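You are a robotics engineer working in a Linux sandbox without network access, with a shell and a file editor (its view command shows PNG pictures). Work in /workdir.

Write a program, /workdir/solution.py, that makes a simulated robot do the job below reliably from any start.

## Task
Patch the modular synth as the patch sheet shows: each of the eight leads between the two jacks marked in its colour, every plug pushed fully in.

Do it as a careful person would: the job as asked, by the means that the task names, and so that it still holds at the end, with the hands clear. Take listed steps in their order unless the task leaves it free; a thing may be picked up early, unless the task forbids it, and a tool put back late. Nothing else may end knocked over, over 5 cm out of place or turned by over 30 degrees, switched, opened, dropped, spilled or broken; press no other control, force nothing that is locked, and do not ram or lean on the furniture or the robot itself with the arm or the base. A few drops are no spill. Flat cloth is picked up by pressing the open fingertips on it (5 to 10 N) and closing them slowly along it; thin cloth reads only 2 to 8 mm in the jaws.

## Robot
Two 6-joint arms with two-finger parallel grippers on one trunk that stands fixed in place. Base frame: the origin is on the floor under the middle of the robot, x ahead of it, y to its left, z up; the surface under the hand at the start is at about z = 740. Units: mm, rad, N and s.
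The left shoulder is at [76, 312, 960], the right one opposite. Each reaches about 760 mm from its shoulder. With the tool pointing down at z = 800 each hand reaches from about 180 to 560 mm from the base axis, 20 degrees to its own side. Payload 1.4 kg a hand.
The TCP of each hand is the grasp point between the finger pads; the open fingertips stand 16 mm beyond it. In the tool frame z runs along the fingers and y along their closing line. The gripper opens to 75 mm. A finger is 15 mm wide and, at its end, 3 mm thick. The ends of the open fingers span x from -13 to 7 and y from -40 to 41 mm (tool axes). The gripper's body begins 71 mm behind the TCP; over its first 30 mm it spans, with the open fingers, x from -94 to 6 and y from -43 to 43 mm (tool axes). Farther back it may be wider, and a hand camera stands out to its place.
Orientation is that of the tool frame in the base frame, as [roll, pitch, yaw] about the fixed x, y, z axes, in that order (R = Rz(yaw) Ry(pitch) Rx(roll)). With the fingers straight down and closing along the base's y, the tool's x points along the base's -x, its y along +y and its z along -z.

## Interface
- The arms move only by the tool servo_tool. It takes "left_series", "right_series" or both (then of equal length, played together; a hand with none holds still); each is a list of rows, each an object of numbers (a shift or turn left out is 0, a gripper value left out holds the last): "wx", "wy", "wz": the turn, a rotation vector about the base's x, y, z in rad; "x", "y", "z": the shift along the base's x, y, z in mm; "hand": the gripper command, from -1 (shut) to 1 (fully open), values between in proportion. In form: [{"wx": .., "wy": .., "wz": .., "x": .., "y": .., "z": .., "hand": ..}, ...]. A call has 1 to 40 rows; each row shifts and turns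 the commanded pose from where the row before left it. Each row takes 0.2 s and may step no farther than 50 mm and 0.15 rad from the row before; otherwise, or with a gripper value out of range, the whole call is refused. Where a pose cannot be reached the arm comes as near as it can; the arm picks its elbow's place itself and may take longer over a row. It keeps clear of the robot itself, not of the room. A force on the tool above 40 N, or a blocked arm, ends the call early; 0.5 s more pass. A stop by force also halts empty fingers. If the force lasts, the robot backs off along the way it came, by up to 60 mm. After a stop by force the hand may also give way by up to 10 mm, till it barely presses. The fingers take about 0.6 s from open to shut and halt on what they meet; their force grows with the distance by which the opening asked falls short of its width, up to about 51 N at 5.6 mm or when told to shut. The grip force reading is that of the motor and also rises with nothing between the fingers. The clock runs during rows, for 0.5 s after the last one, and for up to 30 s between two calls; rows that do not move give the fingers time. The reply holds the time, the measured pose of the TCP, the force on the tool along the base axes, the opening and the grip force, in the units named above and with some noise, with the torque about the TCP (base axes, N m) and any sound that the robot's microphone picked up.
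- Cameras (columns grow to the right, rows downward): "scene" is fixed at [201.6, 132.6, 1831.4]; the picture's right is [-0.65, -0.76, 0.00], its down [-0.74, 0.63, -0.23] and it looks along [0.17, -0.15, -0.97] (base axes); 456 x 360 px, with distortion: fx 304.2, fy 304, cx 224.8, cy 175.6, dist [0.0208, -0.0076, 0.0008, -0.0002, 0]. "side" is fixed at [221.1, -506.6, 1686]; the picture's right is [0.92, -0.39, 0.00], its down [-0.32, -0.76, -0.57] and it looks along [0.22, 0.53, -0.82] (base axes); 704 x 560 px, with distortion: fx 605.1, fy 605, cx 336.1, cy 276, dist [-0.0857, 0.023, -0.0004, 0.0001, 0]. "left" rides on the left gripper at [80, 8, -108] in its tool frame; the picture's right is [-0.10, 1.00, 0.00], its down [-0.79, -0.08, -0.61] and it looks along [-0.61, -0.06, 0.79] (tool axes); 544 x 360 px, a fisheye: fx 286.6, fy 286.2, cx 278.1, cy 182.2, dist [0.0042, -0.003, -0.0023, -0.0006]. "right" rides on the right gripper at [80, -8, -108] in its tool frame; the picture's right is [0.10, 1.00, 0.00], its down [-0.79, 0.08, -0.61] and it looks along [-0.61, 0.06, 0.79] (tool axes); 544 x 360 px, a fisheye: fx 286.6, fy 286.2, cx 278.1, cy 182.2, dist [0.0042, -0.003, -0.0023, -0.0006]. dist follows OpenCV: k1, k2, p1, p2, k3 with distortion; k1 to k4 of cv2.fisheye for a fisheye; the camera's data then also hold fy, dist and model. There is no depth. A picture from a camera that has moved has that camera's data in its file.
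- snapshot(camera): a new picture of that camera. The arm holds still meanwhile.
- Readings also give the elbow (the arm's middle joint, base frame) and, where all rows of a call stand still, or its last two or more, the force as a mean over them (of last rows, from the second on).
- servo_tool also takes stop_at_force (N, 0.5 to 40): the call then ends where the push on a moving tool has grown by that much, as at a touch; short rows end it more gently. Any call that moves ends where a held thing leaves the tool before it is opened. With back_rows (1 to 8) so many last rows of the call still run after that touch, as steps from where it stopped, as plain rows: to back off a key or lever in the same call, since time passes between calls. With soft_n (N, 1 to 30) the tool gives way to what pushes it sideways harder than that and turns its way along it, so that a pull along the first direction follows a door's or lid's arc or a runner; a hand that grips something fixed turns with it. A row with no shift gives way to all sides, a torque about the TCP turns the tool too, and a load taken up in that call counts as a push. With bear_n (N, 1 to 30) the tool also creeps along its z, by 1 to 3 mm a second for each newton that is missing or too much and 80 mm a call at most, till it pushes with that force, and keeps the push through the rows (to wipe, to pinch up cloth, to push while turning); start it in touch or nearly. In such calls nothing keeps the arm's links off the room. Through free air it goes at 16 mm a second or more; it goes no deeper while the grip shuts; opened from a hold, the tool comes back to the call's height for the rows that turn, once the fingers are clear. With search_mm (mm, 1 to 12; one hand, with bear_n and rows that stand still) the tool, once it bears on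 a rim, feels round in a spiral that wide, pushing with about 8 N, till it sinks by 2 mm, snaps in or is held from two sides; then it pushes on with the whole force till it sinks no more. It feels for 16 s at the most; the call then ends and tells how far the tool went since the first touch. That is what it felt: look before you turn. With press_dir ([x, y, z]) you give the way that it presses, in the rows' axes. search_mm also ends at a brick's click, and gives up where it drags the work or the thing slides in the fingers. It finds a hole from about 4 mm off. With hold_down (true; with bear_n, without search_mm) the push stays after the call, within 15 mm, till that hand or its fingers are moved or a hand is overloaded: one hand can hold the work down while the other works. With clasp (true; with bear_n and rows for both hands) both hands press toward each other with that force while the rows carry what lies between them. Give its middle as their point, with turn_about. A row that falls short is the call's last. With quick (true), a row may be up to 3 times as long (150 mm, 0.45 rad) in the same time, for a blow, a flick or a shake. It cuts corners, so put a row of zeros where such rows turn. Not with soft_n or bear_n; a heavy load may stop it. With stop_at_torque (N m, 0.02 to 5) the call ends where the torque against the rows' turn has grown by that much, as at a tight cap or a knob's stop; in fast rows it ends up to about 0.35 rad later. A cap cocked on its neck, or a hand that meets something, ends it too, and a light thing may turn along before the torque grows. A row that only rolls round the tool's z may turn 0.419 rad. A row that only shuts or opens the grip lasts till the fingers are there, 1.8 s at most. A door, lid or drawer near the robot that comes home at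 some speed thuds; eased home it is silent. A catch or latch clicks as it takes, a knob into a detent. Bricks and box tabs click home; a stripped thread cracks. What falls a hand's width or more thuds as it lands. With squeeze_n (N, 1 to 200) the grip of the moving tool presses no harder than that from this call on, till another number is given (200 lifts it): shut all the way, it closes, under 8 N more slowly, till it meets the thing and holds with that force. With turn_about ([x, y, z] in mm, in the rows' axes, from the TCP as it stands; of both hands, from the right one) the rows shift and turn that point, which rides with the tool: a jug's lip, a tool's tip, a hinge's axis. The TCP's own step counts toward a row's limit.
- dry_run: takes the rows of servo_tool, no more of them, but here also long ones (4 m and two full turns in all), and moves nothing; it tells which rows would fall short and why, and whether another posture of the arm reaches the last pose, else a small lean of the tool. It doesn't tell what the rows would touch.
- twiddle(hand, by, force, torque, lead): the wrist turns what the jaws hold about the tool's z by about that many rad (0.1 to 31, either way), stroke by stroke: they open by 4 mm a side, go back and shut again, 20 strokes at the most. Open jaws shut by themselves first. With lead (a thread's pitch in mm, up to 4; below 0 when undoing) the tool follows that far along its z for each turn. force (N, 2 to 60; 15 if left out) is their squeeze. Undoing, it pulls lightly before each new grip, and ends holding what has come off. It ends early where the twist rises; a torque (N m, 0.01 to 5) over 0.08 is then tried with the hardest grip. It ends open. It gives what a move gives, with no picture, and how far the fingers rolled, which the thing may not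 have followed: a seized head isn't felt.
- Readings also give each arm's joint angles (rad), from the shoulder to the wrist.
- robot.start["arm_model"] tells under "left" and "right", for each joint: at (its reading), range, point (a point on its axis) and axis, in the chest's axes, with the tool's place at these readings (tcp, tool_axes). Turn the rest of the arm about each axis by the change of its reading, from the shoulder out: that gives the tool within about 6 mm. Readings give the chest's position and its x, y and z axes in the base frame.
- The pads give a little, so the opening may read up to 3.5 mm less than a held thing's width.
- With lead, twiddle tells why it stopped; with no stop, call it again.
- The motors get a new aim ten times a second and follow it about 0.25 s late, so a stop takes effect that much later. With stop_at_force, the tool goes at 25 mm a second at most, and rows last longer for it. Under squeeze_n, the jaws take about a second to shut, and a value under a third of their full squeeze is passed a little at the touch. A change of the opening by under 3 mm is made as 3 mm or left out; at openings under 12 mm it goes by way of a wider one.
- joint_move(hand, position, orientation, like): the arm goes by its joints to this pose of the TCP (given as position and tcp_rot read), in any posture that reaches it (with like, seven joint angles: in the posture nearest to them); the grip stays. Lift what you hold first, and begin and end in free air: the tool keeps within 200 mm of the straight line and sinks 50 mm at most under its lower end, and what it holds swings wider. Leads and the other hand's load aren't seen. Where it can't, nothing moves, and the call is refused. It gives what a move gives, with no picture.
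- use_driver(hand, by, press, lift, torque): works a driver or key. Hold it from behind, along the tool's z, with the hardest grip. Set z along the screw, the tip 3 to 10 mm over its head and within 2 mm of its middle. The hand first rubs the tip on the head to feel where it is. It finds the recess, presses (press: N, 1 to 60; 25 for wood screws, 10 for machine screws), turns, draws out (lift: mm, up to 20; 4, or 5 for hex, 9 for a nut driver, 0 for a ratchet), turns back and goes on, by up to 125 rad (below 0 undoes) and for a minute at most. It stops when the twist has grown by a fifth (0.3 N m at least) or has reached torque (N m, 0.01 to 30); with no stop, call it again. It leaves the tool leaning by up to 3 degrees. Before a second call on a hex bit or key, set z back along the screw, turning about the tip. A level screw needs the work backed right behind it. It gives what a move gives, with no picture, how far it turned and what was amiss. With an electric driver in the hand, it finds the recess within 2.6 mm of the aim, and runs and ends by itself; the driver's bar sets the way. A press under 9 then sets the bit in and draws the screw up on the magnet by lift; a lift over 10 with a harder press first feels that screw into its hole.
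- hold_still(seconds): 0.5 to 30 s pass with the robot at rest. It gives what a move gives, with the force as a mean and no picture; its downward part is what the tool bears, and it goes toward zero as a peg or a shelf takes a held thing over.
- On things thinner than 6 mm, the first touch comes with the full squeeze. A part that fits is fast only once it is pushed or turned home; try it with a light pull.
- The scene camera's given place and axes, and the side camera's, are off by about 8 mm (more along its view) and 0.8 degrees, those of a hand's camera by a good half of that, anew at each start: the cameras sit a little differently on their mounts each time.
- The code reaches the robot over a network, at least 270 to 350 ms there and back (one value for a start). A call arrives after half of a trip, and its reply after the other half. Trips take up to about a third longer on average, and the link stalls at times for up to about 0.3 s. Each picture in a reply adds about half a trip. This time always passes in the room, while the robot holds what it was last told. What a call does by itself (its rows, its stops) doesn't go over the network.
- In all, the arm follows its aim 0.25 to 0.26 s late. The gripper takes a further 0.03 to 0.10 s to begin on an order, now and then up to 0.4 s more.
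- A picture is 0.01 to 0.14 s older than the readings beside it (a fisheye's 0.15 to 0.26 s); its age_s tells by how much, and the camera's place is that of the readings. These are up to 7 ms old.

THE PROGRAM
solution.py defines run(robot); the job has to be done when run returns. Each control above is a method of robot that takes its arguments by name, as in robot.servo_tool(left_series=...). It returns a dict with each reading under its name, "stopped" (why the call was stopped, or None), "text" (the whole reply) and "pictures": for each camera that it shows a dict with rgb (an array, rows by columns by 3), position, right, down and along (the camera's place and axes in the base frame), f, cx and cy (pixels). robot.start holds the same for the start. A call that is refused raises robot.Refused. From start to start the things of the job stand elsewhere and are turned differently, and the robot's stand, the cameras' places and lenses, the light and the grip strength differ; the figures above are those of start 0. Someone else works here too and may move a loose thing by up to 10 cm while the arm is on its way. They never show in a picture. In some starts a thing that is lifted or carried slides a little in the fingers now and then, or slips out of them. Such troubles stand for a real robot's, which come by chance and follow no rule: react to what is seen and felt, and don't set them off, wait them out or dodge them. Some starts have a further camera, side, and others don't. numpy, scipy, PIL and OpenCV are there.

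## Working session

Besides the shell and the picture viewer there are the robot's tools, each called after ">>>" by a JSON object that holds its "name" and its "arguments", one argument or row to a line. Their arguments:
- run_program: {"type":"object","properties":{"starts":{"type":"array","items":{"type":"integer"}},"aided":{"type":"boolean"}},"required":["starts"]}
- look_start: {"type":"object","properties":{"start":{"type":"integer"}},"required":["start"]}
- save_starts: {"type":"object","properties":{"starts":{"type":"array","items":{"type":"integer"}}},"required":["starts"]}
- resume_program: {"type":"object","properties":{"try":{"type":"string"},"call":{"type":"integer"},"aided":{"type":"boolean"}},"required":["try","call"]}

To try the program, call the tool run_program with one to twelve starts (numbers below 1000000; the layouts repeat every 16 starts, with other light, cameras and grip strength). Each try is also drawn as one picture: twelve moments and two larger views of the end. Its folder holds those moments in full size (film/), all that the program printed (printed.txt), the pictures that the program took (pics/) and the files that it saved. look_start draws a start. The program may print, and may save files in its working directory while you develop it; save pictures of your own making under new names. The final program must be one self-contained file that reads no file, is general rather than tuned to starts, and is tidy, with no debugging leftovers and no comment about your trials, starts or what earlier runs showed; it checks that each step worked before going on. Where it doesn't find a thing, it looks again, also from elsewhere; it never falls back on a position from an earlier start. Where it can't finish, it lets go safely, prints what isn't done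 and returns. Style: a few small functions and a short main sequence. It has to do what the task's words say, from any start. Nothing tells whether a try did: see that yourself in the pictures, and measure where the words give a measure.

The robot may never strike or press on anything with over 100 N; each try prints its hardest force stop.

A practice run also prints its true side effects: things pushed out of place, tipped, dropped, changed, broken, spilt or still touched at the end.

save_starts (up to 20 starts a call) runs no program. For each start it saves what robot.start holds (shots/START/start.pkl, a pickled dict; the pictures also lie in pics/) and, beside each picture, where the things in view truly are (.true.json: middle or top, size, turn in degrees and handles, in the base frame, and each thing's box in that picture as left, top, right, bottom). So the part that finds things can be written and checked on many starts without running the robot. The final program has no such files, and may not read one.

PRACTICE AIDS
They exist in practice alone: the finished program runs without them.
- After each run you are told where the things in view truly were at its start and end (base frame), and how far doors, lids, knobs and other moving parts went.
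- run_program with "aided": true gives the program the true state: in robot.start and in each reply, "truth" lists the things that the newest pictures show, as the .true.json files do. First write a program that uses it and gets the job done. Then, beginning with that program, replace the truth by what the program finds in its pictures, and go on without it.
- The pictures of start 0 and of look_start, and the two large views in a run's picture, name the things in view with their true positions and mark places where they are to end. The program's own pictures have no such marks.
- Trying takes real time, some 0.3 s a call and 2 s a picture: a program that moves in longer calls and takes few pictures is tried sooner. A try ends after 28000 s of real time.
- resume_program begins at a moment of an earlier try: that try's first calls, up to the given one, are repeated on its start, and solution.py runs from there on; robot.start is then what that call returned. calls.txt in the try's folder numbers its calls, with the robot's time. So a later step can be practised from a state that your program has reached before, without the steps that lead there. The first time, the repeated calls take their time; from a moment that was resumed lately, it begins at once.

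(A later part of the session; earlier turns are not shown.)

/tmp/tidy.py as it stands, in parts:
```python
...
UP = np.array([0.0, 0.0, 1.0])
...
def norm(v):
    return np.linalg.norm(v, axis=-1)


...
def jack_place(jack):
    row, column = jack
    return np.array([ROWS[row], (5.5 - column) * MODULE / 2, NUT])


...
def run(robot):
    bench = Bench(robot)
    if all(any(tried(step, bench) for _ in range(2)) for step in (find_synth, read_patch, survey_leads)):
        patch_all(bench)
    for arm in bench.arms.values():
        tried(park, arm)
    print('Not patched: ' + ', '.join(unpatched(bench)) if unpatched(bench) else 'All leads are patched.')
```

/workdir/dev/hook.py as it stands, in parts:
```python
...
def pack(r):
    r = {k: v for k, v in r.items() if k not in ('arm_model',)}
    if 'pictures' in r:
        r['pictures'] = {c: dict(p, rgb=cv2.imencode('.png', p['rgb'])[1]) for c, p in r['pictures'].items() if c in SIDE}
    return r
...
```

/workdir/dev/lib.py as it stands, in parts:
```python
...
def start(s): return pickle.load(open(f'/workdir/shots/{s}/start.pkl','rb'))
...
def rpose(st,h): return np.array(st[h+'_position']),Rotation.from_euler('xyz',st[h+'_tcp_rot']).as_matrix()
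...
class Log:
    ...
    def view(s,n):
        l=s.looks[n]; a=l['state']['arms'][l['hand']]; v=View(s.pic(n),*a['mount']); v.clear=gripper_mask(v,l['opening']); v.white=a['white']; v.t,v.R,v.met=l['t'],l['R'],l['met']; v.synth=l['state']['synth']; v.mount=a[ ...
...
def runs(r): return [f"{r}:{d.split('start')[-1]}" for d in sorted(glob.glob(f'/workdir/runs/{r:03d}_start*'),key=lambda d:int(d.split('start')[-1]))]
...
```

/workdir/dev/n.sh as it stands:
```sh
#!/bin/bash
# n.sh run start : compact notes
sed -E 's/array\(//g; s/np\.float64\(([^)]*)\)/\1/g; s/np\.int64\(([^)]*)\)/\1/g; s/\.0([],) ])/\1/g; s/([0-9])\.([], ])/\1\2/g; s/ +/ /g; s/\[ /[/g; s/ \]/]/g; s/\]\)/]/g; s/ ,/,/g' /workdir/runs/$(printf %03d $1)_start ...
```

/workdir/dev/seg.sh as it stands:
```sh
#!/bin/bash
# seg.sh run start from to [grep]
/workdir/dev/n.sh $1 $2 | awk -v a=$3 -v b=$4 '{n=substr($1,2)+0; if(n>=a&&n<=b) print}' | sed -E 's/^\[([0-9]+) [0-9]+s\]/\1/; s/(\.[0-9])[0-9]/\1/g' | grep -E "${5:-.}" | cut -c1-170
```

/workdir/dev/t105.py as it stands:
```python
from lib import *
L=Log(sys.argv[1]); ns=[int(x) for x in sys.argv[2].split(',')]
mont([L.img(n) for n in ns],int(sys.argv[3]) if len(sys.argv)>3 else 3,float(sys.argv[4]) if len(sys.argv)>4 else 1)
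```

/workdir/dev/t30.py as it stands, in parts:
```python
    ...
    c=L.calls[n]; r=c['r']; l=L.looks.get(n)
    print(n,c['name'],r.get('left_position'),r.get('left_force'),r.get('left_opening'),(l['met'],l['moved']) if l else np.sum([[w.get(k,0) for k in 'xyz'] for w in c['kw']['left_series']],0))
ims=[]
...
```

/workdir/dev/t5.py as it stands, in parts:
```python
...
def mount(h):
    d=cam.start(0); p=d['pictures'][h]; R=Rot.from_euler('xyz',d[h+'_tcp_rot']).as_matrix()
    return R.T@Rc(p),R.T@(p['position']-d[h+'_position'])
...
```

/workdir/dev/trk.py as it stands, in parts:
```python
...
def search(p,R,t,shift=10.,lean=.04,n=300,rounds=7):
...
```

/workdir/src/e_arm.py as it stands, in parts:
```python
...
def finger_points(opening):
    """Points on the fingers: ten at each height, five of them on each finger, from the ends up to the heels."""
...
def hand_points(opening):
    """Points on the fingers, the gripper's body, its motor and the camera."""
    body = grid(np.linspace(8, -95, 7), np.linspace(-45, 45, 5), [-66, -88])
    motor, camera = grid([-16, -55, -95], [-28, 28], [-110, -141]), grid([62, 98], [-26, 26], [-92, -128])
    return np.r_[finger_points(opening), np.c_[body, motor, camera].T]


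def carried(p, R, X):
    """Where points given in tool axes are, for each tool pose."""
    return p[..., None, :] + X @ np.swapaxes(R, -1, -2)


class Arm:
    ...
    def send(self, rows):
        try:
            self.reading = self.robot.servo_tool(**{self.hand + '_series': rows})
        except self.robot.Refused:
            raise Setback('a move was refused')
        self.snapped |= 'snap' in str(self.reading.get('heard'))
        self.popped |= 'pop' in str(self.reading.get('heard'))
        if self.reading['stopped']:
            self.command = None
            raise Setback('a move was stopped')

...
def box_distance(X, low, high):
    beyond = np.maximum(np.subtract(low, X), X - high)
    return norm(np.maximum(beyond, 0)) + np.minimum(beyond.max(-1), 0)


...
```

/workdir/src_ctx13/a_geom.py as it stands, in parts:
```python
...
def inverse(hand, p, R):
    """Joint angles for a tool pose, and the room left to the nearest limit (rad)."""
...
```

View /workdir/v/b.png

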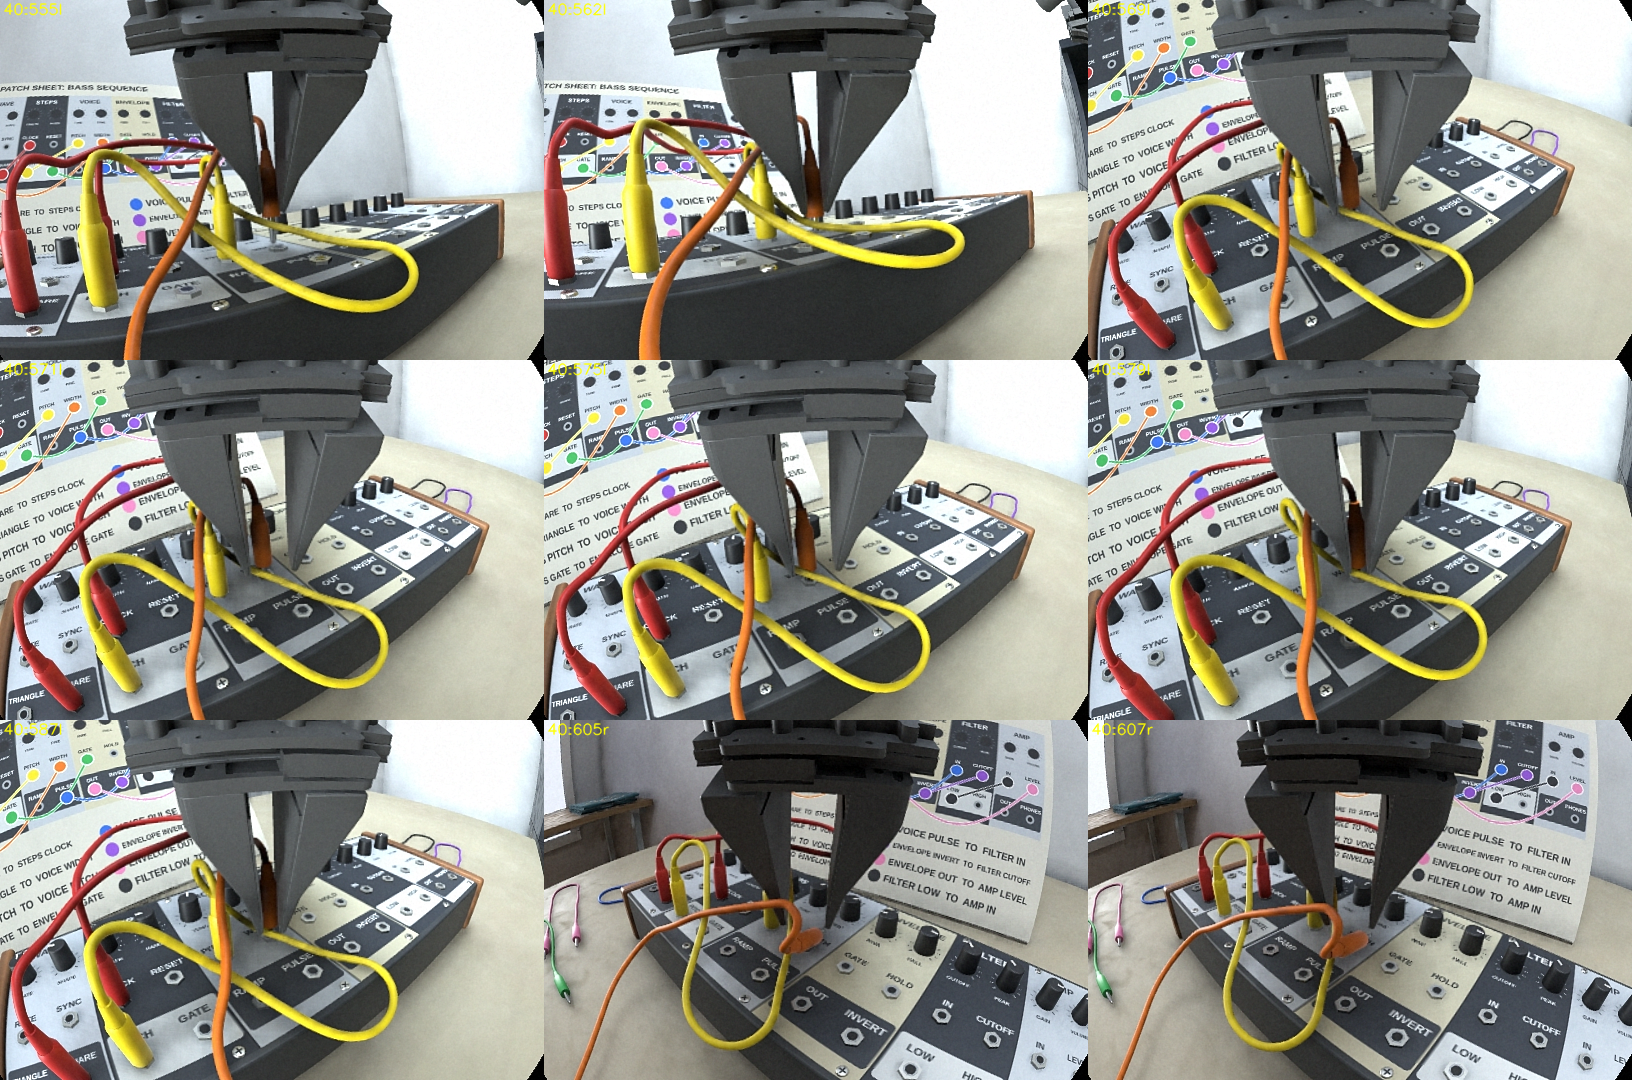

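```bash
cd /workdir/dev; cat t85.py; python t85.py 33:40 1 5 555,562,569,571,573,575,579,587 110; cat > t106.py <<'E'
import re,subprocess,sys,numpy as np
from lib import runs
R=[]
for r in runs(29)+runs(30)+runs(33):
    txt=subprocess.run(['./n.sh',*r.split(':')],capture_output=True,text=True).stdout.splitlines()
    for i,l in enumerate(txt):
        if ' take ' in l: tk=' '.join(l.split()[3:7])
        if ' upright ' in l: up=l.split()[-1]
        if ' regrip ' in l and ' regrip ' not in txt[i+1]:
            k=0
            while ' regrip ' in txt[i-k]: k+=1
            v=np.array(re.search(r'regrip \[(.*)\]',l)[1].split(),float); R.append((np.linalg.norm(v),k))
            if R[-1][0]>3: print(r,l.split()[0],tk,up,v.round(1))
R=np.array(R); print(len(R),np.percentile(R[:,0],[50,90,97]),np.bincount(R[:,1].astype(int)))
E
python t106.py
```

```text
from lib import *
L=Log(sys.argv[1]); j=(int(sys.argv[2]),int(sys.argv[3])); ims=[]; S=int(sys.argv[5]) if len(sys.argv)>5 else 40
for n in map(int,sys.argv[4].split(',')):
    v=L.view(n); hole=v.synth[0]+v.synth[1]@jack_place(j); uv=v.project(hole); c=v.project(hole+10*UP).round().astype(int)
    im=draw(big(v.rgb,3),uv,3,(0,255,255),2); im=np.pad(im,((600,600),(600,600),(0,0)))[600+3*(c[1]-S):600+3*(c[1]+S),600+3*(c[0]-S):600+3*(c[0]+S)][::-1,::-1].copy()
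    ims.append(cv2.putText(im,f'{n} {v.met}',(2,12),0,.45,(255,255,0)))
mont(ims,1260//(6*S))
29:28 [1355 pink left (0, 6) 44.0 [-2.8 -1.3 -0.8]
29:30 [771 green left (1, 6) 32.0 [-3.8 -0.5 -3.8]
29:30 [901 green right (0, 3) 20.0 [-2.4 -1.5 -2.5]
29:34 [358 orange right (1, 5) 20.0 [ 2.  -0.4  3.4]
29:34 [432 orange left (0, 0) 20.0 [-2.6  2.  -1.3]
29:35 [1341 pink left (1, 11) 32.0 [-0.   1.1 -2.9]
29:35 [1504 pink right (0, 6) 20.0 [-5.4 -1.6 -2.2]
29:35 [1536 pink right (0, 6) 20.0 [-2.6 -0.7 -2.4]
29:37 [1072 black right (0, 8) 20.0 [-1.  -0.3 -3.4]
29:39 [2194 pink left (0, 6) 20.0 [-6.8  3.3 -2.8]
29:42 [1762 pink left (0, 6) 20.0 [-2.6  1.2 -2.4]
29:42 [2227 black right (1, 10) 20.0 [-4.1 -2.3 -2.7]
30:30 [617 green left (1, 6) 32.0 [-4.6  0.6 -3.2]
30:30 [2607 pink left (0, 6) 26.0 [-7.5  2.7 -4.2]
30:33 [1389 purple left (0, 7) 20.0 [ 2.2 -2.9  6. ]
30:33 [1605 pink left (0, 6) 20.0 [-3.8  2.6 -3.7]
30:33 [1637 pink left (0, 6) 20.0 [ 3.  -2.4  2.4]
30:36 [851 purple right (1, 9) 20.0 [-0.6 -1.4 -4.2]
30:36 [1020 black right (0, 8) 20.0 [-1.8  0.2  3.2]
30:38 [919 green left (0, 3) 20.0 [-1.4  0.5 -3.1]
30:38 [1475 pink left (0, 6) 20.0 [-2.6  1.6 -2.2]
30:41 [1347 pink right (0, 6) 20.0 [-2.4 -1.1 -1.7]
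30:41 [1413 pink right (0, 6) 20.0 [-2.6 -1.2 -1. ]
30:46 [613 green right (0, 3) 20.0 [-0.2 -0.7 -3.2]
30:46 [1314 pink left (0, 6) 26.0 [-6.4  0.8 -3. ]
30:51 [1736 pink right (0, 6) 20.0 [-3.3 -0.9 -3.2]
30:55 [1212 pink left (0, 6) 20.0 [-4.6  2.4 -1.8]
30:55 [1446 pink left (1, 11) 44.0 [ 4.1 -2.3  3.6]
30:55 [1463 pink left (1, 11) 44.0 [-3.8  2.3 -5.4]
33:40 [575 orange left (1, 5) 20.0 [-6.4  1.5 -0.9]
33:40 [1168 green left (1, 6) 20.0 [-3.  -1.  -1.7]
33:40 [1999 pink left (0, 6) 20.0 [-2.7  1.7 -1.2]
33:43 [423 orange right (1, 5) 20.0 [-1.7 -1.9 -1.7]
33:43 [792 blue left (1, 8) 26.0 [-1.4  1.  -3.9]
33:43 [1302 pink left (1, 11) 38.0 [ 2.1 -0.7  2.3]
33:44 [1464 pink left (0, 6) 38.0 [-5.6  1.6 -4.3]
33:45 [1503 pink left (1, 11) 26.0 [ 1.8 -1.4  4.6]
33:45 [1579 pink right (0, 6) 32.0 [-5.  -1.9 -3.8]
33:48 [1171 pink left (1, 11) 38.0 [ 1.  -0.5  3.3]
33:53 [1686 pink right (1, 11) 20.0 [-4.3 -2.8 -2.2]
33:57 [843 blue left (1, 8) 26.0 [ 2.2 -1.3  5.1]
33:62 [629 green left (1, 6) 32.0 [-6.1  0.8 -4.8]
33:62 [658 green left (1, 6) 32.0 [6.  1.7 3.2]
33:62 [1252 pink left (0, 6) 26.0 [-7.   1.1 -3.4]
33:62 [1284 pink left (0, 6) 26.0 [-2.1 -1.8 -1.6]
578 [1.36 2.68 5.47] [  0  34 332  80 132]
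```

View /workdir/v/b.png

```text
read_image /workdir/v/b.png failed: ret.returncode=1, ret.stderr=b'convert: the picture is 660x5280 pixels; each side may be at most 4096\n'
```

```bash
cd /workdir/dev; python t85.py 33:40 1 5 555,562,569,571,573,575,579,587 52; python - <<'E'
from lib import *
L=Log('33:40')
for n in (562,569,575,587):
    l=L.looks[n]; v=L.view(n); R=v.R@v.mount[1].T; p=v.t-R@v.mount[0]; s=l['state']['synth']
    print(n,'az',np.degrees(np.arctan2(*(s[1].T@R[:,2])[1::-1])).round(),'lean',np.degrees(np.arccos(-R[2,2])).round(),(p-s[0])@s[1]-jack_place((1,5)),jack_place((1,4))-jack_place((1,5)))
    X=(carried(p,R,finger_points(l['opening']))-s[0])@s[1]; f=jack_place((1,4))
    for top in (28,36,50): print('  gap to B4',top,(box_distance(X,f,f+top*UP)).min().round(1),end='')
    print(' knobs',box_distance(X,[26,-160,0],[43,160,17]).min().round(1),'panel',X[:,2].min().round(1))
E
```

```text
562 az -28.0 lean 56.0 [-12.7    6.98  23.01] [ 0.  27.5  0. ]
  gap to B4 28 14.8  gap to B4 36 13.7  gap to B4 50 12.0 knobs 32.5 panel 10.2
569 az -27.0 lean 22.0 [-14.56   5.09  29.7 ] [ 0.  27.5  0. ]
  gap to B4 28 13.2  gap to B4 36 12.1  gap to B4 50 10.8 knobs 34.7 panel 14.1
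575 az -26.0 lean 23.0 [-11.     2.97  29.22] [ 0.  27.5  0. ]
  gap to B4 28 12.3  gap to B4 36 12.3  gap to B4 50 12.3 knobs 31.2 panel 13.7
587 az -30.0 lean 21.0 [-7.66  4.72 25.58] [ 0.  27.5  0. ]
  gap to B4 28 13.0  gap to B4 36 11.9  gap to B4 50 11.9 knobs 28.9 panel 10.1
```

View /workdir/v/b.png

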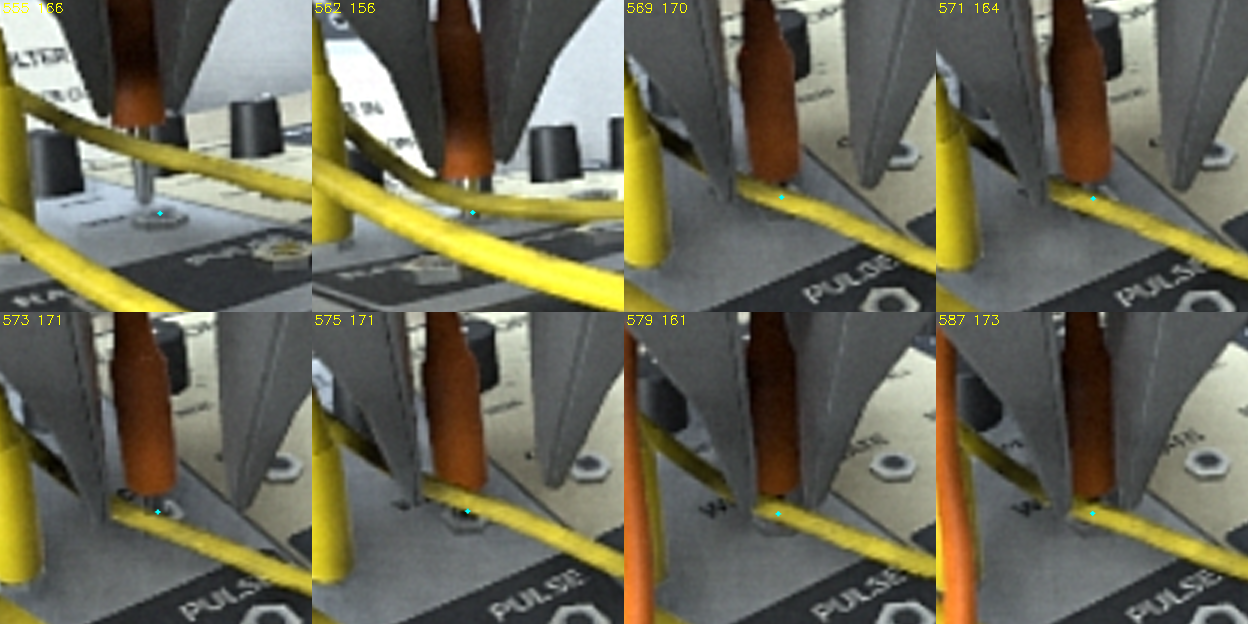

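```bash
cd /workdir/dev; sed -n '/^def inverse/,/^def jac/p' ../src/a_geom.py; grep -n "LIMIT\|RANGE" ../src/a_geom.py; python - <<'E'
from lib import *
for r,ns in (('33:40',(568,570,572,574,576,586,590,591)),('33:62',(624,626,628,630,1247,1251)),('33:44',(1461,1463)),('30:30',(2604,2606))):
  L=Log(r)
  for n in ns:
    c=L.calls[n]; r=c['r']
    if c['name']!='servo_tool': continue
    p,R=rpose(r,'left'); print(n,np.array(r['left_joint angles']),inverse('left',p,R)[1].round(2),r['left_force'],r['text'][:130].replace('\n',' '))
print([ (j['range']) for j in start(0)['arm_model']['left']['joints']])
E
```

```text
def inverse(hand, p, R):
    """Joint angles for a tool pose, and the room left to the nearest limit (rad)."""
    s = SIDE[hand]
    w = p - R @ WRIST_TO_TCP - [60, 300 * s, 960.1]
    azimuth = np.arctan2(w[..., 1], w[..., 0])
    M = about(2, -azimuth) @ R @ DOWN
    pitch = np.arctan2(M[..., 0, 2], M[..., 2, 2])
    yaw = -np.arcsin(np.clip(M[..., 1, 2], -1, 1))
    roll = np.arctan2(M[..., 1, 0], M[..., 1, 1])
    r = np.hypot(w[..., 0], w[..., 1]) - 20 + 74 * np.sin(pitch)
    z = w[..., 2] + 74 * np.cos(pitch)
    span, forearm = np.hypot(r, z), np.hypot(245, 60)
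    upper = np.arctan2(r, z) - np.arccos(np.clip((span ** 2 + 264 ** 2 - forearm ** 2) / (528 * span), -1, 1))
    lower = np.arctan2(60, 245) - np.arctan2(z - 264 * np.cos(upper), r - 264 * np.sin(upper))
    q = np.stack([-s * azimuth, upper, lower - upper + np.pi / 2, pitch - lower + np.pi / 2,
                  s * yaw + np.pi / 2, s * roll], -1)
    return q, np.minimum(np.minimum(q - Q_LOW, Q_HIGH - q).min(-1), (264 + forearm - span) / 100)


def jacobian(hand, q, point):
568 [0.63 1.09 0.   0.78 0.83 1.59 0.1 ] 0.19 [-7.2, 3.8, 0.1] time: 967.8 left_position: [519.9, -35.8, 831.4] left_tcp_rot: [-3.11, 0.443, 2.629] left_force: [-7.2, 3.8, 0.1] left_moment: [-0
570 [0.63 1.11 0.   0.75 0.83 1.59 0.1 ] 0.17 [-5.2, 2.5, 0.6] time: 970.1 left_position: [522.4, -37.4, 829.9] left_tcp_rot: [-3.116, 0.447, 2.627] left_force: [-5.2, 2.5, 0.6] left_moment: [-
572 [0.63 1.1  0.   0.77 0.81 1.6  0.11] 0.18 [-6.2, 1.3, 0.4] time: 972.6 left_position: [524.5, -37.2, 828.2] left_tcp_rot: [-3.121, 0.457, 2.634] left_force: [-6.2, 1.3, 0.4] left_moment: [-
574 [0.63 1.09 0.   0.77 0.81 1.59 0.11] 0.18 [-11.6, 4.8, -1.5] time: 974.9 left_position: [525.2, -37.5, 832.2] left_tcp_rot: [-3.112, 0.462, 2.635] left_force: [-11.6, 4.8, -1.5] left_moment: 
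576 [0.63 1.1  0.   0.78 0.8  1.59 0.11] 0.18 [-2.1, -1.1, 1.0] time: 977.2 left_position: [526.5, -38.2, 829.5] left_tcp_rot: [-3.112, 0.466, 2.637] left_force: [-2.1, -1.1, 1.0] left_moment: [
586 [0.62 1.19 0.   0.62 0.93 1.55 0.04] 0.09 [-2.7, -0.3, 10.3] time: 988.6 left_position: [524.7, -35.8, 823.5] left_tcp_rot: [-3.112, 0.414, 2.562] left_force: [-2.7, -0.3, 10.3] left_moment: 
590 [0.62 1.24 0.   0.48 0.98 1.56 0.04] 0.04 [-10.6, 4.0, -3.7] time: 993.5 left_position: [532.8, -39.2, 829.9] left_tcp_rot: [-3.112, 0.431, 2.566] left_force: [-10.6, 4.0, -3.7] left_moment: 
591 [0.61 1.27 0.   0.38 1.   1.56 0.04] 0.01 [2.9, -2.0, -0.8] time: 996.0 left_position: [545.8, -44.4, 843.2] left_tcp_rot: [-3.115, 0.487, 2.571] left_force: [2.9, -2.0, -0.8] left_moment: [
624 [0.67 1.05 0.   0.94 0.58 1.62 0.08] 0.31 [-7.7, 4.8, -0.1] time: 968.8 left_position: [525.6, -61.2, 817.2] left_tcp_rot: [3.138, 0.567, 2.564] left_force: [-7.7, 4.8, -0.1] left_moment: [-
626 [0.67 1.05 0.   0.96 0.55 1.63 0.08] 0.33 [-3.0, -2.0, 2.2] time: 971.0 left_position: [527.7, -61.5, 816.5] left_tcp_rot: [3.131, 0.584, 2.564] left_force: [-3.0, -2.0, 2.2] left_moment: [0
628 [0.67 1.05 0.   0.96 0.54 1.63 0.07] 0.34 [-8.8, 1.0, -0.8] time: 973.1 left_position: [528.8, -61.5, 817.6] left_tcp_rot: [3.131, 0.59, 2.558] left_force: [-8.8, 1.0, -0.8] left_moment: [-0
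630 [0.67 1.05 0.   0.95 0.55 1.62 0.07] 0.32 [-12.8, 3.1, -3.0] time: 975.1 left_position: [530.7, -62.1, 819.7] left_tcp_rot: [3.136, 0.59, 2.561] left_force: [-12.8, 3.1, -3.0] left_moment: [-
1247 [0.71 1.06 0.   0.89 0.74 1.59 0.03] 0.27 [-2.6, -1.8, 1.6] time: 1899.6 left_position: [491.5, -66.9, 819.3] left_tcp_rot: [-3.142, 0.456, 2.47] left_force: [-2.6, -1.8, 1.6] left_moment: [
1251 [0.7  1.05 0.   0.9  0.71 1.59 0.03] 0.28 [-9.3, 1.4, -0.8] time: 1904.1 left_position: [495.7, -68.4, 821.1] left_tcp_rot: [3.14, 0.48, 2.473] left_force: [-9.3, 1.4, -0.8] left_moment: [-0
1461 [ 0.92  1.23  0.    0.65  0.51  1.58 -0.02] 0.11 [-8.5, 3.3, 2.3] time: 2215.6 left_position: [456.8, -218.8, 829.2] left_tcp_rot: [3.107, 0.758, 2.187] left_force: [-8.5, 3.3, 2.3] left_moment: [
1463 [ 0.92  1.23  0.    0.64  0.52  1.58 -0.02] 0.1 [-10.4, 6.1, -0.1] time: 2217.9 left_position: [458.3, -219.2, 830.4] left_tcp_rot: [3.105, 0.76, 2.189] left_force: [-10.4, 6.1, -0.1] left_moment: 
2604 [0.76 1.04 0.   0.93 0.71 1.61 0.07] 0.31 [-8.9, -1.9, 4.5] time: 5479.5 left_position: [471.8, -84.5, 817.6] left_tcp_rot: [3.14, 0.459, 2.466] left_force: [-8.9, -1.9, 4.5] left_moment: [0
2606 [0.76 1.04 0.   0.94 0.7  1.61 0.07] 0.32 [-9.7, 1.5, 5.0] time: 5482.0 left_position: [472.6, -84.9, 817.1] left_tcp_rot: [3.135, 0.466, 2.466] left_force: [-9.7, 1.5, 5.0] left_moment: [0Traceback (most recent call last):
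  File "<stdin>", line 8, in <module>
KeyError: 'joints'
```

```bash
cd /workdir; dev/seg.sh 33 40 2152 2620 "found|take|SETBACK|STOP|heard|opening|side|push|relocate|lay|check|cord|foot .* 0\.[0-2]" | cut -c1-150 | sed 's/ \[\]$//; s/cmd.*felt//' | head -90
```

```text
2162 foot (0, 7) 109 0.0
2162 foot (1, 11) 109 0.0
2162 foot (1, 11) 100 0.0
2162 foot (1, 4) 109 0.0
2162 foot (1, 4) 100 0.0
2162 foot (1, 4) 137 0.0
2162 foot (1, 4) 116 0.0
2162 foot (0, 2) 109 0.0
2162 foot (0, 2) 100 0.0
2162 foot (0, 2) 137 0.0
2162 foot (0, 2) 116 0.0
2162 foot (1, 10) 109 0.0
2162 foot (1, 10) 100 0.0
2162 foot (0, 8) 109 0.0
2162 foot (0, 8) 100 0.0
2162 foot (1, 9) 109 0.0
2162 foot (1, 9) 100 0.0
2174 SETBACK next_step ['yellow'] the plug does not stand in its jack
2188 SETBACK next_step ['yellow'] the plug does not stand in its jack
2194 check synth 199 [-3.7 -2.2 0.2]
2197 found yellow [([435, 222, 744], 52, 0, 0.7), ([437, 148, 744], 115, 0, 0.6)] [] None
2197 take yellow left (1, 4) [-8 215]
2209 opening 8.2 tip [16.3 0 28.9] slant 53.8 cost 0.9 way [0 0 -1] short 2.8 16 twist 0.4
2226 side -0.0 0.4 1 -4.3 16.5 0.2
2237 push True [-0.0 -5.5 -1.9]  [-1.9 -3.9 10.3] 0
2252 push True [1.1 2.9 -2.7]  [-1 -1.1 6.7] 0
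2254 push True [2.6 4.2 -1.9]  [0.6 -1.2 13.6] 0
2269 push True [-2.8 0.7 -1.6]  [1 0.6 3.6] 0
2271 push True [-3.3 0.7 -2.5]  [1.4 -0.9 10.5] 0
2273 push True [-3.7 -2.3 -1.6]  [1.6 -1.8 14.4] 0
2291 side 0.6 0.3 2 1.2 4.5 0.2
2291 SETBACK next_step ['yellow'] the plug cannot be brought to the jack as it is held
2292 lay [402.3 138.2 744.5] -110.0 11.4 4.4
2310 found yellow [([411, 130, 758], -126, 39, 0.7), ([398, 203, 744], 85, 0, 0.6)] [] None
2310 take yellow left (1, 4) [-38 125]
2322 opening 0.7 tip [19.3 0 25.7] slant 48.7 cost 0.5 way [0.8 -0.3 -0.2] short -3.5 28 twist 0.4
2322 SETBACK next_step ['yellow'] the plug was missed
2328 check synth 196 [-3.0 -2.0 0.9]
2331 found yellow [([388, 166, 744], 148, 0, 0.7), ([420, 150, 744], -135, 0, 0.6)] [] None
2331 take yellow left (1, 4) [-27 144]
2343 opening 8.2 tip [16.4 0 28.6] slant 54.5 cost 3.7 way [0.0 -0.0 -1] short 6.0 16 twist 1.6
2360 side 16.0 0.2 4 9.1 -1.5 0.1
2374 side 14.7 0.2 5 4.7 -10.5 0.1
2388 side 11.7 0.2 2 -5.5 10.5 0.1
2389 SETBACK next_step ['yellow'] the hole was not found
2390 lay [402.3 138.2 744.5] -110.0 11.4 4.3
2412 found yellow [([383, 161, 744], -178, 0, 0.6), ([425, 149, 744], -123, 0, 0.5)] [] None
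2412 take yellow left (1, 4) [-63 157]
2424 opening 7.5 tip [14.5 0 27.3] slant 54.3 cost 5.2 way [-0 0 -1] short 5.6 34 twist 34.7
2441 side 5.7 0.5 1 6.5 -6 0.1
2455 side 5.8 0.5 1 6.8 -7.5 0.1
2469 side 5.6 0.4 1 6.3 -4.5 0.1
2474 STOP stopped in row 1 (left hand): the held thing left the tool; the commanded pose is now the measured one
2474 SETBACK next_step ['yellow'] a move was stopped
2480 check synth 199 [-2.4 -2.2 0.5]
2483 found yellow [([676, -43, 744], 163, 0, 0.5), ([716, -71, 744], 17, 0, 0.5)] [] None
2494 found yellow [([509, 8, 812], 147, -21, 0.5)] [] None
2514 found yellow [([616, -15, 744], 70, 0, 0.6), ([592, 3, 744], -108, 0, 0.5)] [] None
2516 SETBACK next_step ['yellow'] no part of the lead can be reached
2528 found yellow [([510, 0, 816], 52, 68, 0.6), ([533, -44, 808], -86, 21, 0.5)] [] None
2528 take yellow left (1, 4) [56 -10]
2543 opening 9 tip [17.8 0 26.5] slant 48.6 cost 0.7 way [-0.0 -0.9 -0.3] short -2.0 28 twist 0.1
2545 STOP stopped in row 9 (left hand): the force on the tool passed its limit at 40 N (the readings are from after the stop); the commanded pose is n
2545 SETBACK next_step ['yellow'] a move was stopped
2546 lay [402.3 138.2 744.5] -110.0 11.4 5.1
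2547 STOP stopped in row 5 (left hand): the force on the tool passed its limit at 40 N (the readings are from after the stop); the commanded pose is n
2547 SETBACK lay_down ['yellow'] a move was stopped
2554 check synth 0 None
2557 found yellow [([434, 90, 744], 148, 0, 0.6)] [] None
2559 SETBACK next_step ['yellow'] no part of the lead can be reached
2570 found yellow [] [] None
2573 found yellow [([379, 38, 744], 164, 0, 0.6), ([425, 10, 744], -180, 0, 0.5)] [] None
2573 relocate yellow left
2576 STOP stopped in row 3 (left hand): the force on the tool passed its limit at 52 N (the readings are from after the stop); the commanded pose is n
2576 SETBACK next_step ['yellow'] a move was stopped
2582 check synth 0 None
2585 found yellow [([408, 69, 744], -165, 0, 0.6), ([446, 76, 744], 118, 0, 0.5)] [] None
2585 relocate yellow left
2589 SETBACK next_step ['yellow'] the plug is no longer there
2590 STOP stopped in row 1 (left hand): the held thing left the tool; the commanded pose is now the measured one
2590 SETBACK let_go [] a move was stopped
2591 STOP stopped in row 4 (left hand): the held thing left the tool; the commanded pose is now the measured one
2591 SETBACK next_step ['yellow'] a move was stopped
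2594 check synth 0 None
2597 found yellow [([391, 52, 744], -98, 0, 0.8), ([414, 131, 744], 147, 0, 0.7)] [] None
2597 take yellow left (1, 4) [-60 48]
2600 STOP stopped in row 6 (left hand): the force on the tool passed its limit at 46 N (the readings are from after the stop); the commanded pose is n
2600 SETBACK next_step ['yellow'] a move was stopped
2614 found yellow [] [] None
2617 found yellow [([398, 60, 744], -106, 0, 0.6), ([422, 132, 744], 136, 0, 0.6)] [] None
```

```bash
cd /workdir; cat src/f_survey.py | sed -n 95,209p
```

```text
            if patch:
                bench.sheet = frame
                if patch in readings:
                    bench.patch = patch
                    return
                readings.append(patch)
                break
    raise Setback('the patch sheet could not be read')


# ---------------------------------------------------------------- finding a lead

def free_space(bench, colour):
    """A test for the places where a loose part of that lead can be."""
    def allowed(X):
        tied = [norm(X - bench.jack(jack)) < 270 for jack in bench.filled_jacks(colour)] or [bench.inset(X) > 5]
        return np.all([X[:, 0] > 270, X[:, 0] < 800, np.abs(X[:, 1]) < 650, bench.room(X) > 0, *tied], axis=0)
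    return allowed


def look_at(bench, point, span, offset):
    arm = bench.arms['left' if point[1] + offset[1] > 0 else 'right']
    travel(bench, arm, viewpoint(bench, arm, around(point, span, span), offset), opening=SLIT, still=1)
    return bench.look(arm)


def front_edge(bench, view, y):
    """The x of the table's front edge near this y: where its colour ends, or else the view of it."""
    xs = np.arange(430, 220, -5.0)
    X = np.stack(grid(xs, y + np.arange(-90, 91, 10), [TABLE]), 1).reshape(len(xs), -1, 3)
    uv = view.project(X)
    seen = (sample(view.clear, uv) > 0.99) & (bench.room(X) > 15)
    tones = np.log(sample(view.rgb, uv) + 20)
    rows = np.flatnonzero(seen.sum(1) > 4)
    tones = median_filter(np.reshape([np.median(tones[row, seen[row]], 0) for row in rows], (-1, 3)), (7, 1))
    ends = rows[:-2][norm(tones[2:] - tones[:-2]) > 0.25]
    return xs[np.r_[ends, rows[-1:], 0][0]] - 5


def survey_leads(bench):
    """Notes roughly where each loose lead lies, and how far the table reaches."""
    spots = [np.array([x, bench.synth[0][1] + s * aside, TABLE])
             for s in (1, -1) for x, aside in ((400, 110), (400, 300), (540, 290), (660, 290))]
    views = [look_at(bench, spot, 100, np.array([-130, 0, 290])) for spot in spots]
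    if bench.edge is None:
        bench.edge = np.array([(spots[i][1], front_edge(bench, views[i], spots[i][1])) for i in (5, 4, 0, 1)]).T
    for colour in [colour for colour in COLOURS if not bench.filled_jacks(colour)]:
        plugs = max((find_plugs([(view, colour_map(bench, view, colour))], free_space(bench, colour))
                     for view in views), key=lambda plugs: sum(plug.score - 0.45 for plug in plugs))
        if plugs:
            bench.seen[colour] = np.mean([plug.middle for plug in plugs], axis=0)
        say('survey', colour, plugs and bench.seen[colour].round(), sum(plug.score - 0.45 for plug in plugs), bench.edge[1])
    ys = [place[1] for place in (*bench.seen.values(), bench.place([0, 170, 0]), bench.place([0, -170, 0]))]
    bench.span = bench.span or (min(ys), max(ys))


def lying_plugs(bench, colour, place):
    view = look_at(bench, place, 70, np.array([-90, 0, 245]))
    return find_plugs([(view, colour_map(bench, view, colour))], free_space(bench, colour))


def measured_plugs(bench, colour, place):
    """The plugs near a place, however they are tilted, from the best pair of views that both show the panel."""
    sights, found = [], []
    for offset in ((-120, 110, 190), (-120, -110, 190), (-10, 140, 200), (-10, -140, 200)):
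        view = look_at(bench, place + 15 * UP, 60, np.array(offset) + RNG.normal(0, 12, 3))
        if view.met:
            sight = view, colour_map(bench, view, colour)
            found += [find_plugs([sight, other], free_space(bench, colour))
                      for other in sights if norm(other[0].t - view.t) > 90]
            sights.append(sight)
        found = sorted(filter(None, found), key=lambda plugs: -plugs[0].score)
        say('met', view.met, [round(float(plugs[0].score), 2) for plugs in found])
        if found and found[0][0].score > 0.68:
            break
    return found[0] if found else []


def searches(bench, colour, flat):
    """The ways and places in which to look for a lead's loose plugs, one after the other."""
    if bench.filled_jacks(colour):
        yield measured_plugs, bench.seen[colour]
        for aside, distance in ((0, 10), (110, 40), (-110, 40), (0, -75), (0, -170)):
            yield measured_plugs, bench.before_synth(jack_place(bench.filled_jacks(colour)[0])[1] + aside, distance)
        return
    if colour in bench.seen:
        for method in (lying_plugs, measured_plugs)[::1 if flat else -1]:
            yield method, bench.seen[colour]
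    survey_leads(bench)
    if colour in bench.seen:
        yield lying_plugs, bench.seen[colour]


def sightings(bench, colour, flat):
    """Goes through the searches twice, the second time for a colour that is faint, as in glare or in shadow."""
    for bench.faint in (None, colour):
        for method, place in searches(bench, colour, flat):
            plugs = method(bench, colour, place)[:len(bench.open_jacks(colour))]
            say('found', colour, [(q.middle.round(), round(np.degrees(np.arctan2(q.axis[1], q.axis[0]))), round(np.degrees(np.arcsin(-q.axis[2]))), round(q.score, 2).item()) for q in plugs], truth(colour), bench.faint)
            if plugs:
                yield plugs, bench.faint


def find_lead(bench, colour, flat):
    """The loose plugs of a lead: the first that are seen clearly, or else the likeliest."""
    found = []
    for plugs, faint in sightings(bench, colour, flat):
        found.append((plugs, faint))
        if plugs[0].score > 0.58:
            break
    if not found:
        raise Setback('the lead was not found')
    plugs, bench.faint = max(found, key=lambda sighting: sighting[0][0].score)
    bench.seen[colour] = plugs[0].middle
    return [plug for plug in plugs if plug.score > plugs[0].score - 0.2]
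```

```bash
cd /workdir; dev/seg.sh 33 45 495 665 "found|take|SETBACK|STOP|heard|opening|relocate|lay|check|cord|closer|down|wall" | cut -c1-140 | sed 's/ \[\]$//; s/cmd.*felt//' | head -70; cd dev; python t105.py 33:45 516,527,541,593,605,620 3 0.9
```

```text
495 SETBACK next_step ['yellow'] the hole was not found
496 lay [422.0 270.1 744.5] 72.3 0 4.1
499 down 9.3 -0.4 [1.5 -1.7 -1.5] -0.0
500 down 7.2 -0.6 [-2.8 1.3 0.4] -0.0
501 down 4.1 0.6 [-1.6 1.7 1.7] 0.0
502 down 2.9 0.3 [-0.1 -0.8 4] -0.0
503 down 1.8 0.4 [-1.1 -2.5 8.3] 0.0
508 check synth 219 [-1.0 -1.8 2.5]
512 found yellow [([436, 262, 752], 79, 22, 0.7)] [] None
512 take yellow left (0, 2) [-61 92]
516 closer [-8.9 -8.0 0.3] 0.0 0.0
516 SETBACK next_step ['yellow'] the plug is no longer there
523 found yellow [([481, 266, 748], 39, 11, 0.7)] [] None
523 relocate yellow left
527 closer [-0.1 -1.5 -0.9] 1.5 0.9
528 STOP stopped in row 3 (left hand): the force on the tool passed its limit at 48 N (the readings are from after the stop); the commanded 
528 SETBACK next_step ['yellow'] a move was stopped
533 check synth 225 [-0.5 0.2 1.5]
537 found yellow [([481, 266, 747], 38, 12, 0.7)] [] None
537 relocate yellow left
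541 closer [0.0 -1.4 -0.6] 1.7 0.9
542 STOP stopped in row 3 (left hand): the force on the tool passed its limit at 54 N (the readings are from after the stop); the commanded 
542 SETBACK next_step ['yellow'] a move was stopped
549 found yellow [([481, 266, 747], 39, 10, 0.7)] [] None
549 relocate yellow left
553 closer [1.1 -1.8 -0.6] 0.3 0.8
555 closer [-0.2 0.0 -0.3] 1.1 0.7
557 down 6.0 2.4 [-4.9 1 2.3] -0.0
558 down 4.5 3.2 [-10.9 1.1 13.5] -0.0
559 opening 7.7 tip [-9.5 0 32.9] slant -48.5 cost 13.1 way [0.2 -0.3 -0.9] short 4.5 25.7 twist -24.8
560 lay [420.5 235.5 744.5] 72.4 -0 6.2
563 down 10.5 -0.0 [0.1 -0.2 0.4] 0.0
564 down 7.1 -0.5 [0.5 -0.8 0.9] 0.0
565 down 5.6 0.0 [-2.8 -0.7 6.1] 0.0
566 down 4.9 0.0 [-1.2 -4.6 11.5] 0.0
567 down 4.1 0.3 [-2.8 -6.1 15.7] -0.0
574 found yellow [([426, 228, 752], 76, 24, 0.8)] [] None
574 take yellow left (0, 2) [-69 58]
578 closer [15.2 10.8 -0.7] 2.6 0.9
580 closer [1.2 -5.2 -0.2] 0.1 0.0
580 SETBACK next_step ['yellow'] the plug is no longer there
585 check synth 223 [-0.0 1.7 1.3]
589 found yellow [([478, 243, 747], 26, 12, 0.7)] [] None
589 relocate yellow left
593 closer [-0.3 -0.8 -0.5] 1.2 0.9
594 STOP stopped in row 3 (left hand): the force on the tool passed its limit at 61 N (the readings are from after the stop); the commanded 
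594 SETBACK next_step ['yellow'] a move was stopped
601 found yellow [([478, 244, 746], 28, 11, 0.8)] [] None
601 relocate yellow left
605 closer [0.4 -0.4 0.4] 1.2 0.9
606 STOP stopped in row 3 (left hand): the force on the tool passed its limit at 53 N (the readings are from after the stop); the commanded 
606 SETBACK next_step ['yellow'] a move was stopped
611 check synth 221 [0.0 0.3 1.7]
615 found yellow [([478, 244, 747], 28, 11, 0.8)] [] None
615 wall 17.6 left 5.0 [0.3 -0.0 -0.9] 5.6 1.6
617 wall at 24.0 51.7 [0.5 0.1 0.8]
619 wall at 7.7 24.1 [-2.4 -0.1 1.1]
621 wall at 5.7 15.2 [-5.7 -1.3 9.7]
621 SETBACK next_step ['yellow'] the finger does not get behind the plug
628 found yellow [([477, 244, 747], 30, 10, 0.8)] [] None
628 relocate yellow left
632 closer [-0.8 -2.0 1.1] 0.0 0.9
634 closer [1.5 5.2 -1.5] 0.8 0.8
636 down 6.6 -0.6 [-5.3 0.1 9.1] -0.1
637 down 5.8 -0.6 [-12.7 -3.5 16.8] -0.1
638 opening 8.1 tip [15.3 0 28.3] slant 61.0 cost 7.1 way [0.1 -0.2 -0.9] short 5.8 25.7 twist 24.6
639 lay [400.4 235.8 744.5] 72.4 -0 7.0
642 down 10.5 0.4 [0.2 0 0.7] -0.0
643 down 7.1 -0.0 [0 -0.7 1] -0.0
644 down 5.8 -0.1 [-0.1 -0.9 3.9] -0.1Traceback (most recent call last):
  File "/workdir/dev/t105.py", line 3, in <module>
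    mont([L.img(n) for n in ns],int(sys.argv[3]) if len(sys.argv)>3 else 3,float(sys.argv[4]) if len(sys.argv)>4 else 1)
          ~~~~~^^^
  File "/workdir/dev/lib.py", line 31, in img
    im=s.pic(n)['rgb']; im=(im[::-1,::-1] if flip else im).copy(); return cv2.putText(im,s.dir.split('_')[-1][5:]+':'+str(n)+s.calls[n]['kw']['camera'][0],(3,14),0,.5,(255,255,0),1,cv2.LINE_AA)
       ~~~~~^^^
  File "/workdir/dev/lib.py", line 27, in pic
    c=s.calls[n]; p=c['r']['pictures'][c['kw']['camera']]; return dict(p,rgb=cv2.imdecode(p['rgb'],1))
                                       ~~~~~~~^^^^^^^^^^
KeyError: 'camera'
```

View /workdir/v/b.png

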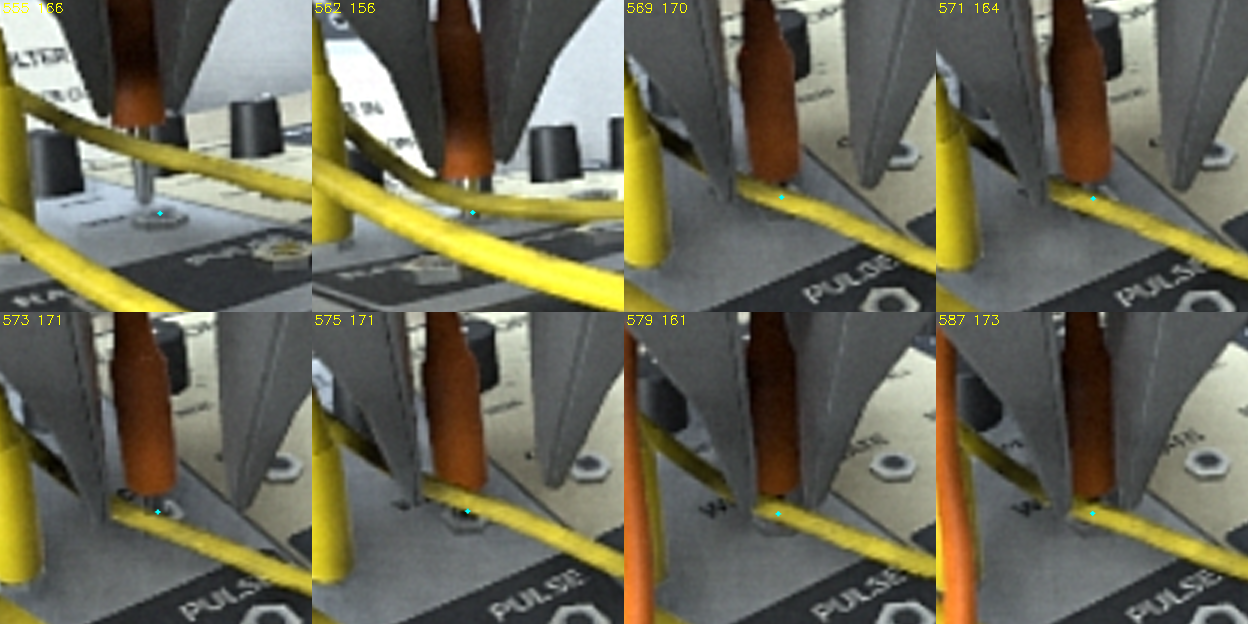

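```bash
cd /workdir/dev; python t105.py 33:45 512,516,527,578,580,593 3 0.9; python - <<'E'
from lib import *
L=Log('33:45')
for n in list(range(524,530))+list(range(590,595)):
    c=L.calls[n]; r=c['r']
    if c['name']=='servo_tool':
        rows=c['kw'].get('left_series') or []
        print(n,len(rows),np.sum([[w.get(k,0) for k in 'x y z wx wy wz'.split()] for w in rows],0),[w['hand'] for w in rows if 'hand' in w],np.array(r['left_position']),r['left_force'],r['left_moment'],r['left_opening'],r.get('heard'))
    else:
        l=L.looks[n]; v=L.view(n); R=v.R@v.mount[1].T; p=v.t-R@v.mount[0]; s=l['state']['synth']
        X=(carried(p,R,hand_points(l['opening']))-s[0])@s[1]; d=box_distance(X,[-66,-176,-99],[66,176,1]); i=d.argmin()
        print(n,'look',l['met'],l['moved'],'tcp',(p-s[0])@s[1],'z',R[:,2]@s[1],'y',R[:,1]@s[1],'gap',d[i].round(1),hand_points(l['opening'])[i])
E
```

```text
524 14 [ 53.76 154.45 -42.21  -0.15  -0.48   0.59] [-0.84] [480.9 272.3 821.8] [-0.3, 0.2, 1.6] [-0.02, 0.01, -0.02] 6.2 None
525 look 117 [ 0.85 -0.78  1.31] tcp [-89.88 161.37  27.17] z [ 0.57  0.16 -0.81] y [-0.66  0.67 -0.34] gap 18.5 [ 7.  -6.1 16. ]
526 5 [ -0.13  -7.12 -20.07  -0.     0.     0.01] [0.17333333333333334] [480.  264.8 802.9] [-5.4, 2.6, 8.2] [-0.19, -0.11, -0.1] 44.0 None
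527 look 0 [0. 0. 0.] tcp [-90.13 154.02   8.36] z [ 0.57  0.16 -0.81] y [-0.66  0.67 -0.33] gap 1.9 [  7. -25.  16.]
528 4 [  1.69  -8.99 -25.73  -0.01   0.01   0.03] [-0.1466666666666666] [481.7 262.9 802.2] [-7.5, 0.8, 12.1] [-0.1, -0.18, -0.1] 31.7 None
529 1 [0 0 0 0 0 0] [-0.19999999999999996] [481.5 262.6 803. ] [-1.0, 0.5, 0.6] [-0.02, 0.0, -0.03] 28.8 None
590 13 [ 84.83 161.22 -58.3   -0.22  -0.37   0.41] [-0.84] [482.9 250.1 824.5] [0.0, 0.2, 1.6] [-0.01, 0.01, 0.06] 7.0 None
591 look 140 [0.37 0.4  0.96] tcp [-85.84 140.96  29.56] z [ 0.58  0.02 -0.82] y [-0.51  0.79 -0.33] gap 18.6 [ 7.  -6.5 16. ]
592 5 [ -2.41  -8.5  -22.53   0.    -0.     0.  ] [0.17333333333333334] [480.  240.9 801.6] [-0.8, 0.1, 1.4] [0.0, 0.02, -0.05] 44.0 None
593 look 0 [ 0.  0. -0.] tcp [-87.86 131.75   6.59] z [ 0.58  0.02 -0.81] y [-0.5   0.8  -0.34] gap 2.0 [ -2.25 -24.55  16.  ]
594 4 [ -0.96  -8.15 -23.52   0.01  -0.01  -0.01] [-0.1466666666666666] [479.7 240.2 800.2] [-2.1, 1.2, 6.6] [-0.07, -0.06, 0.0] 31.9 None
```

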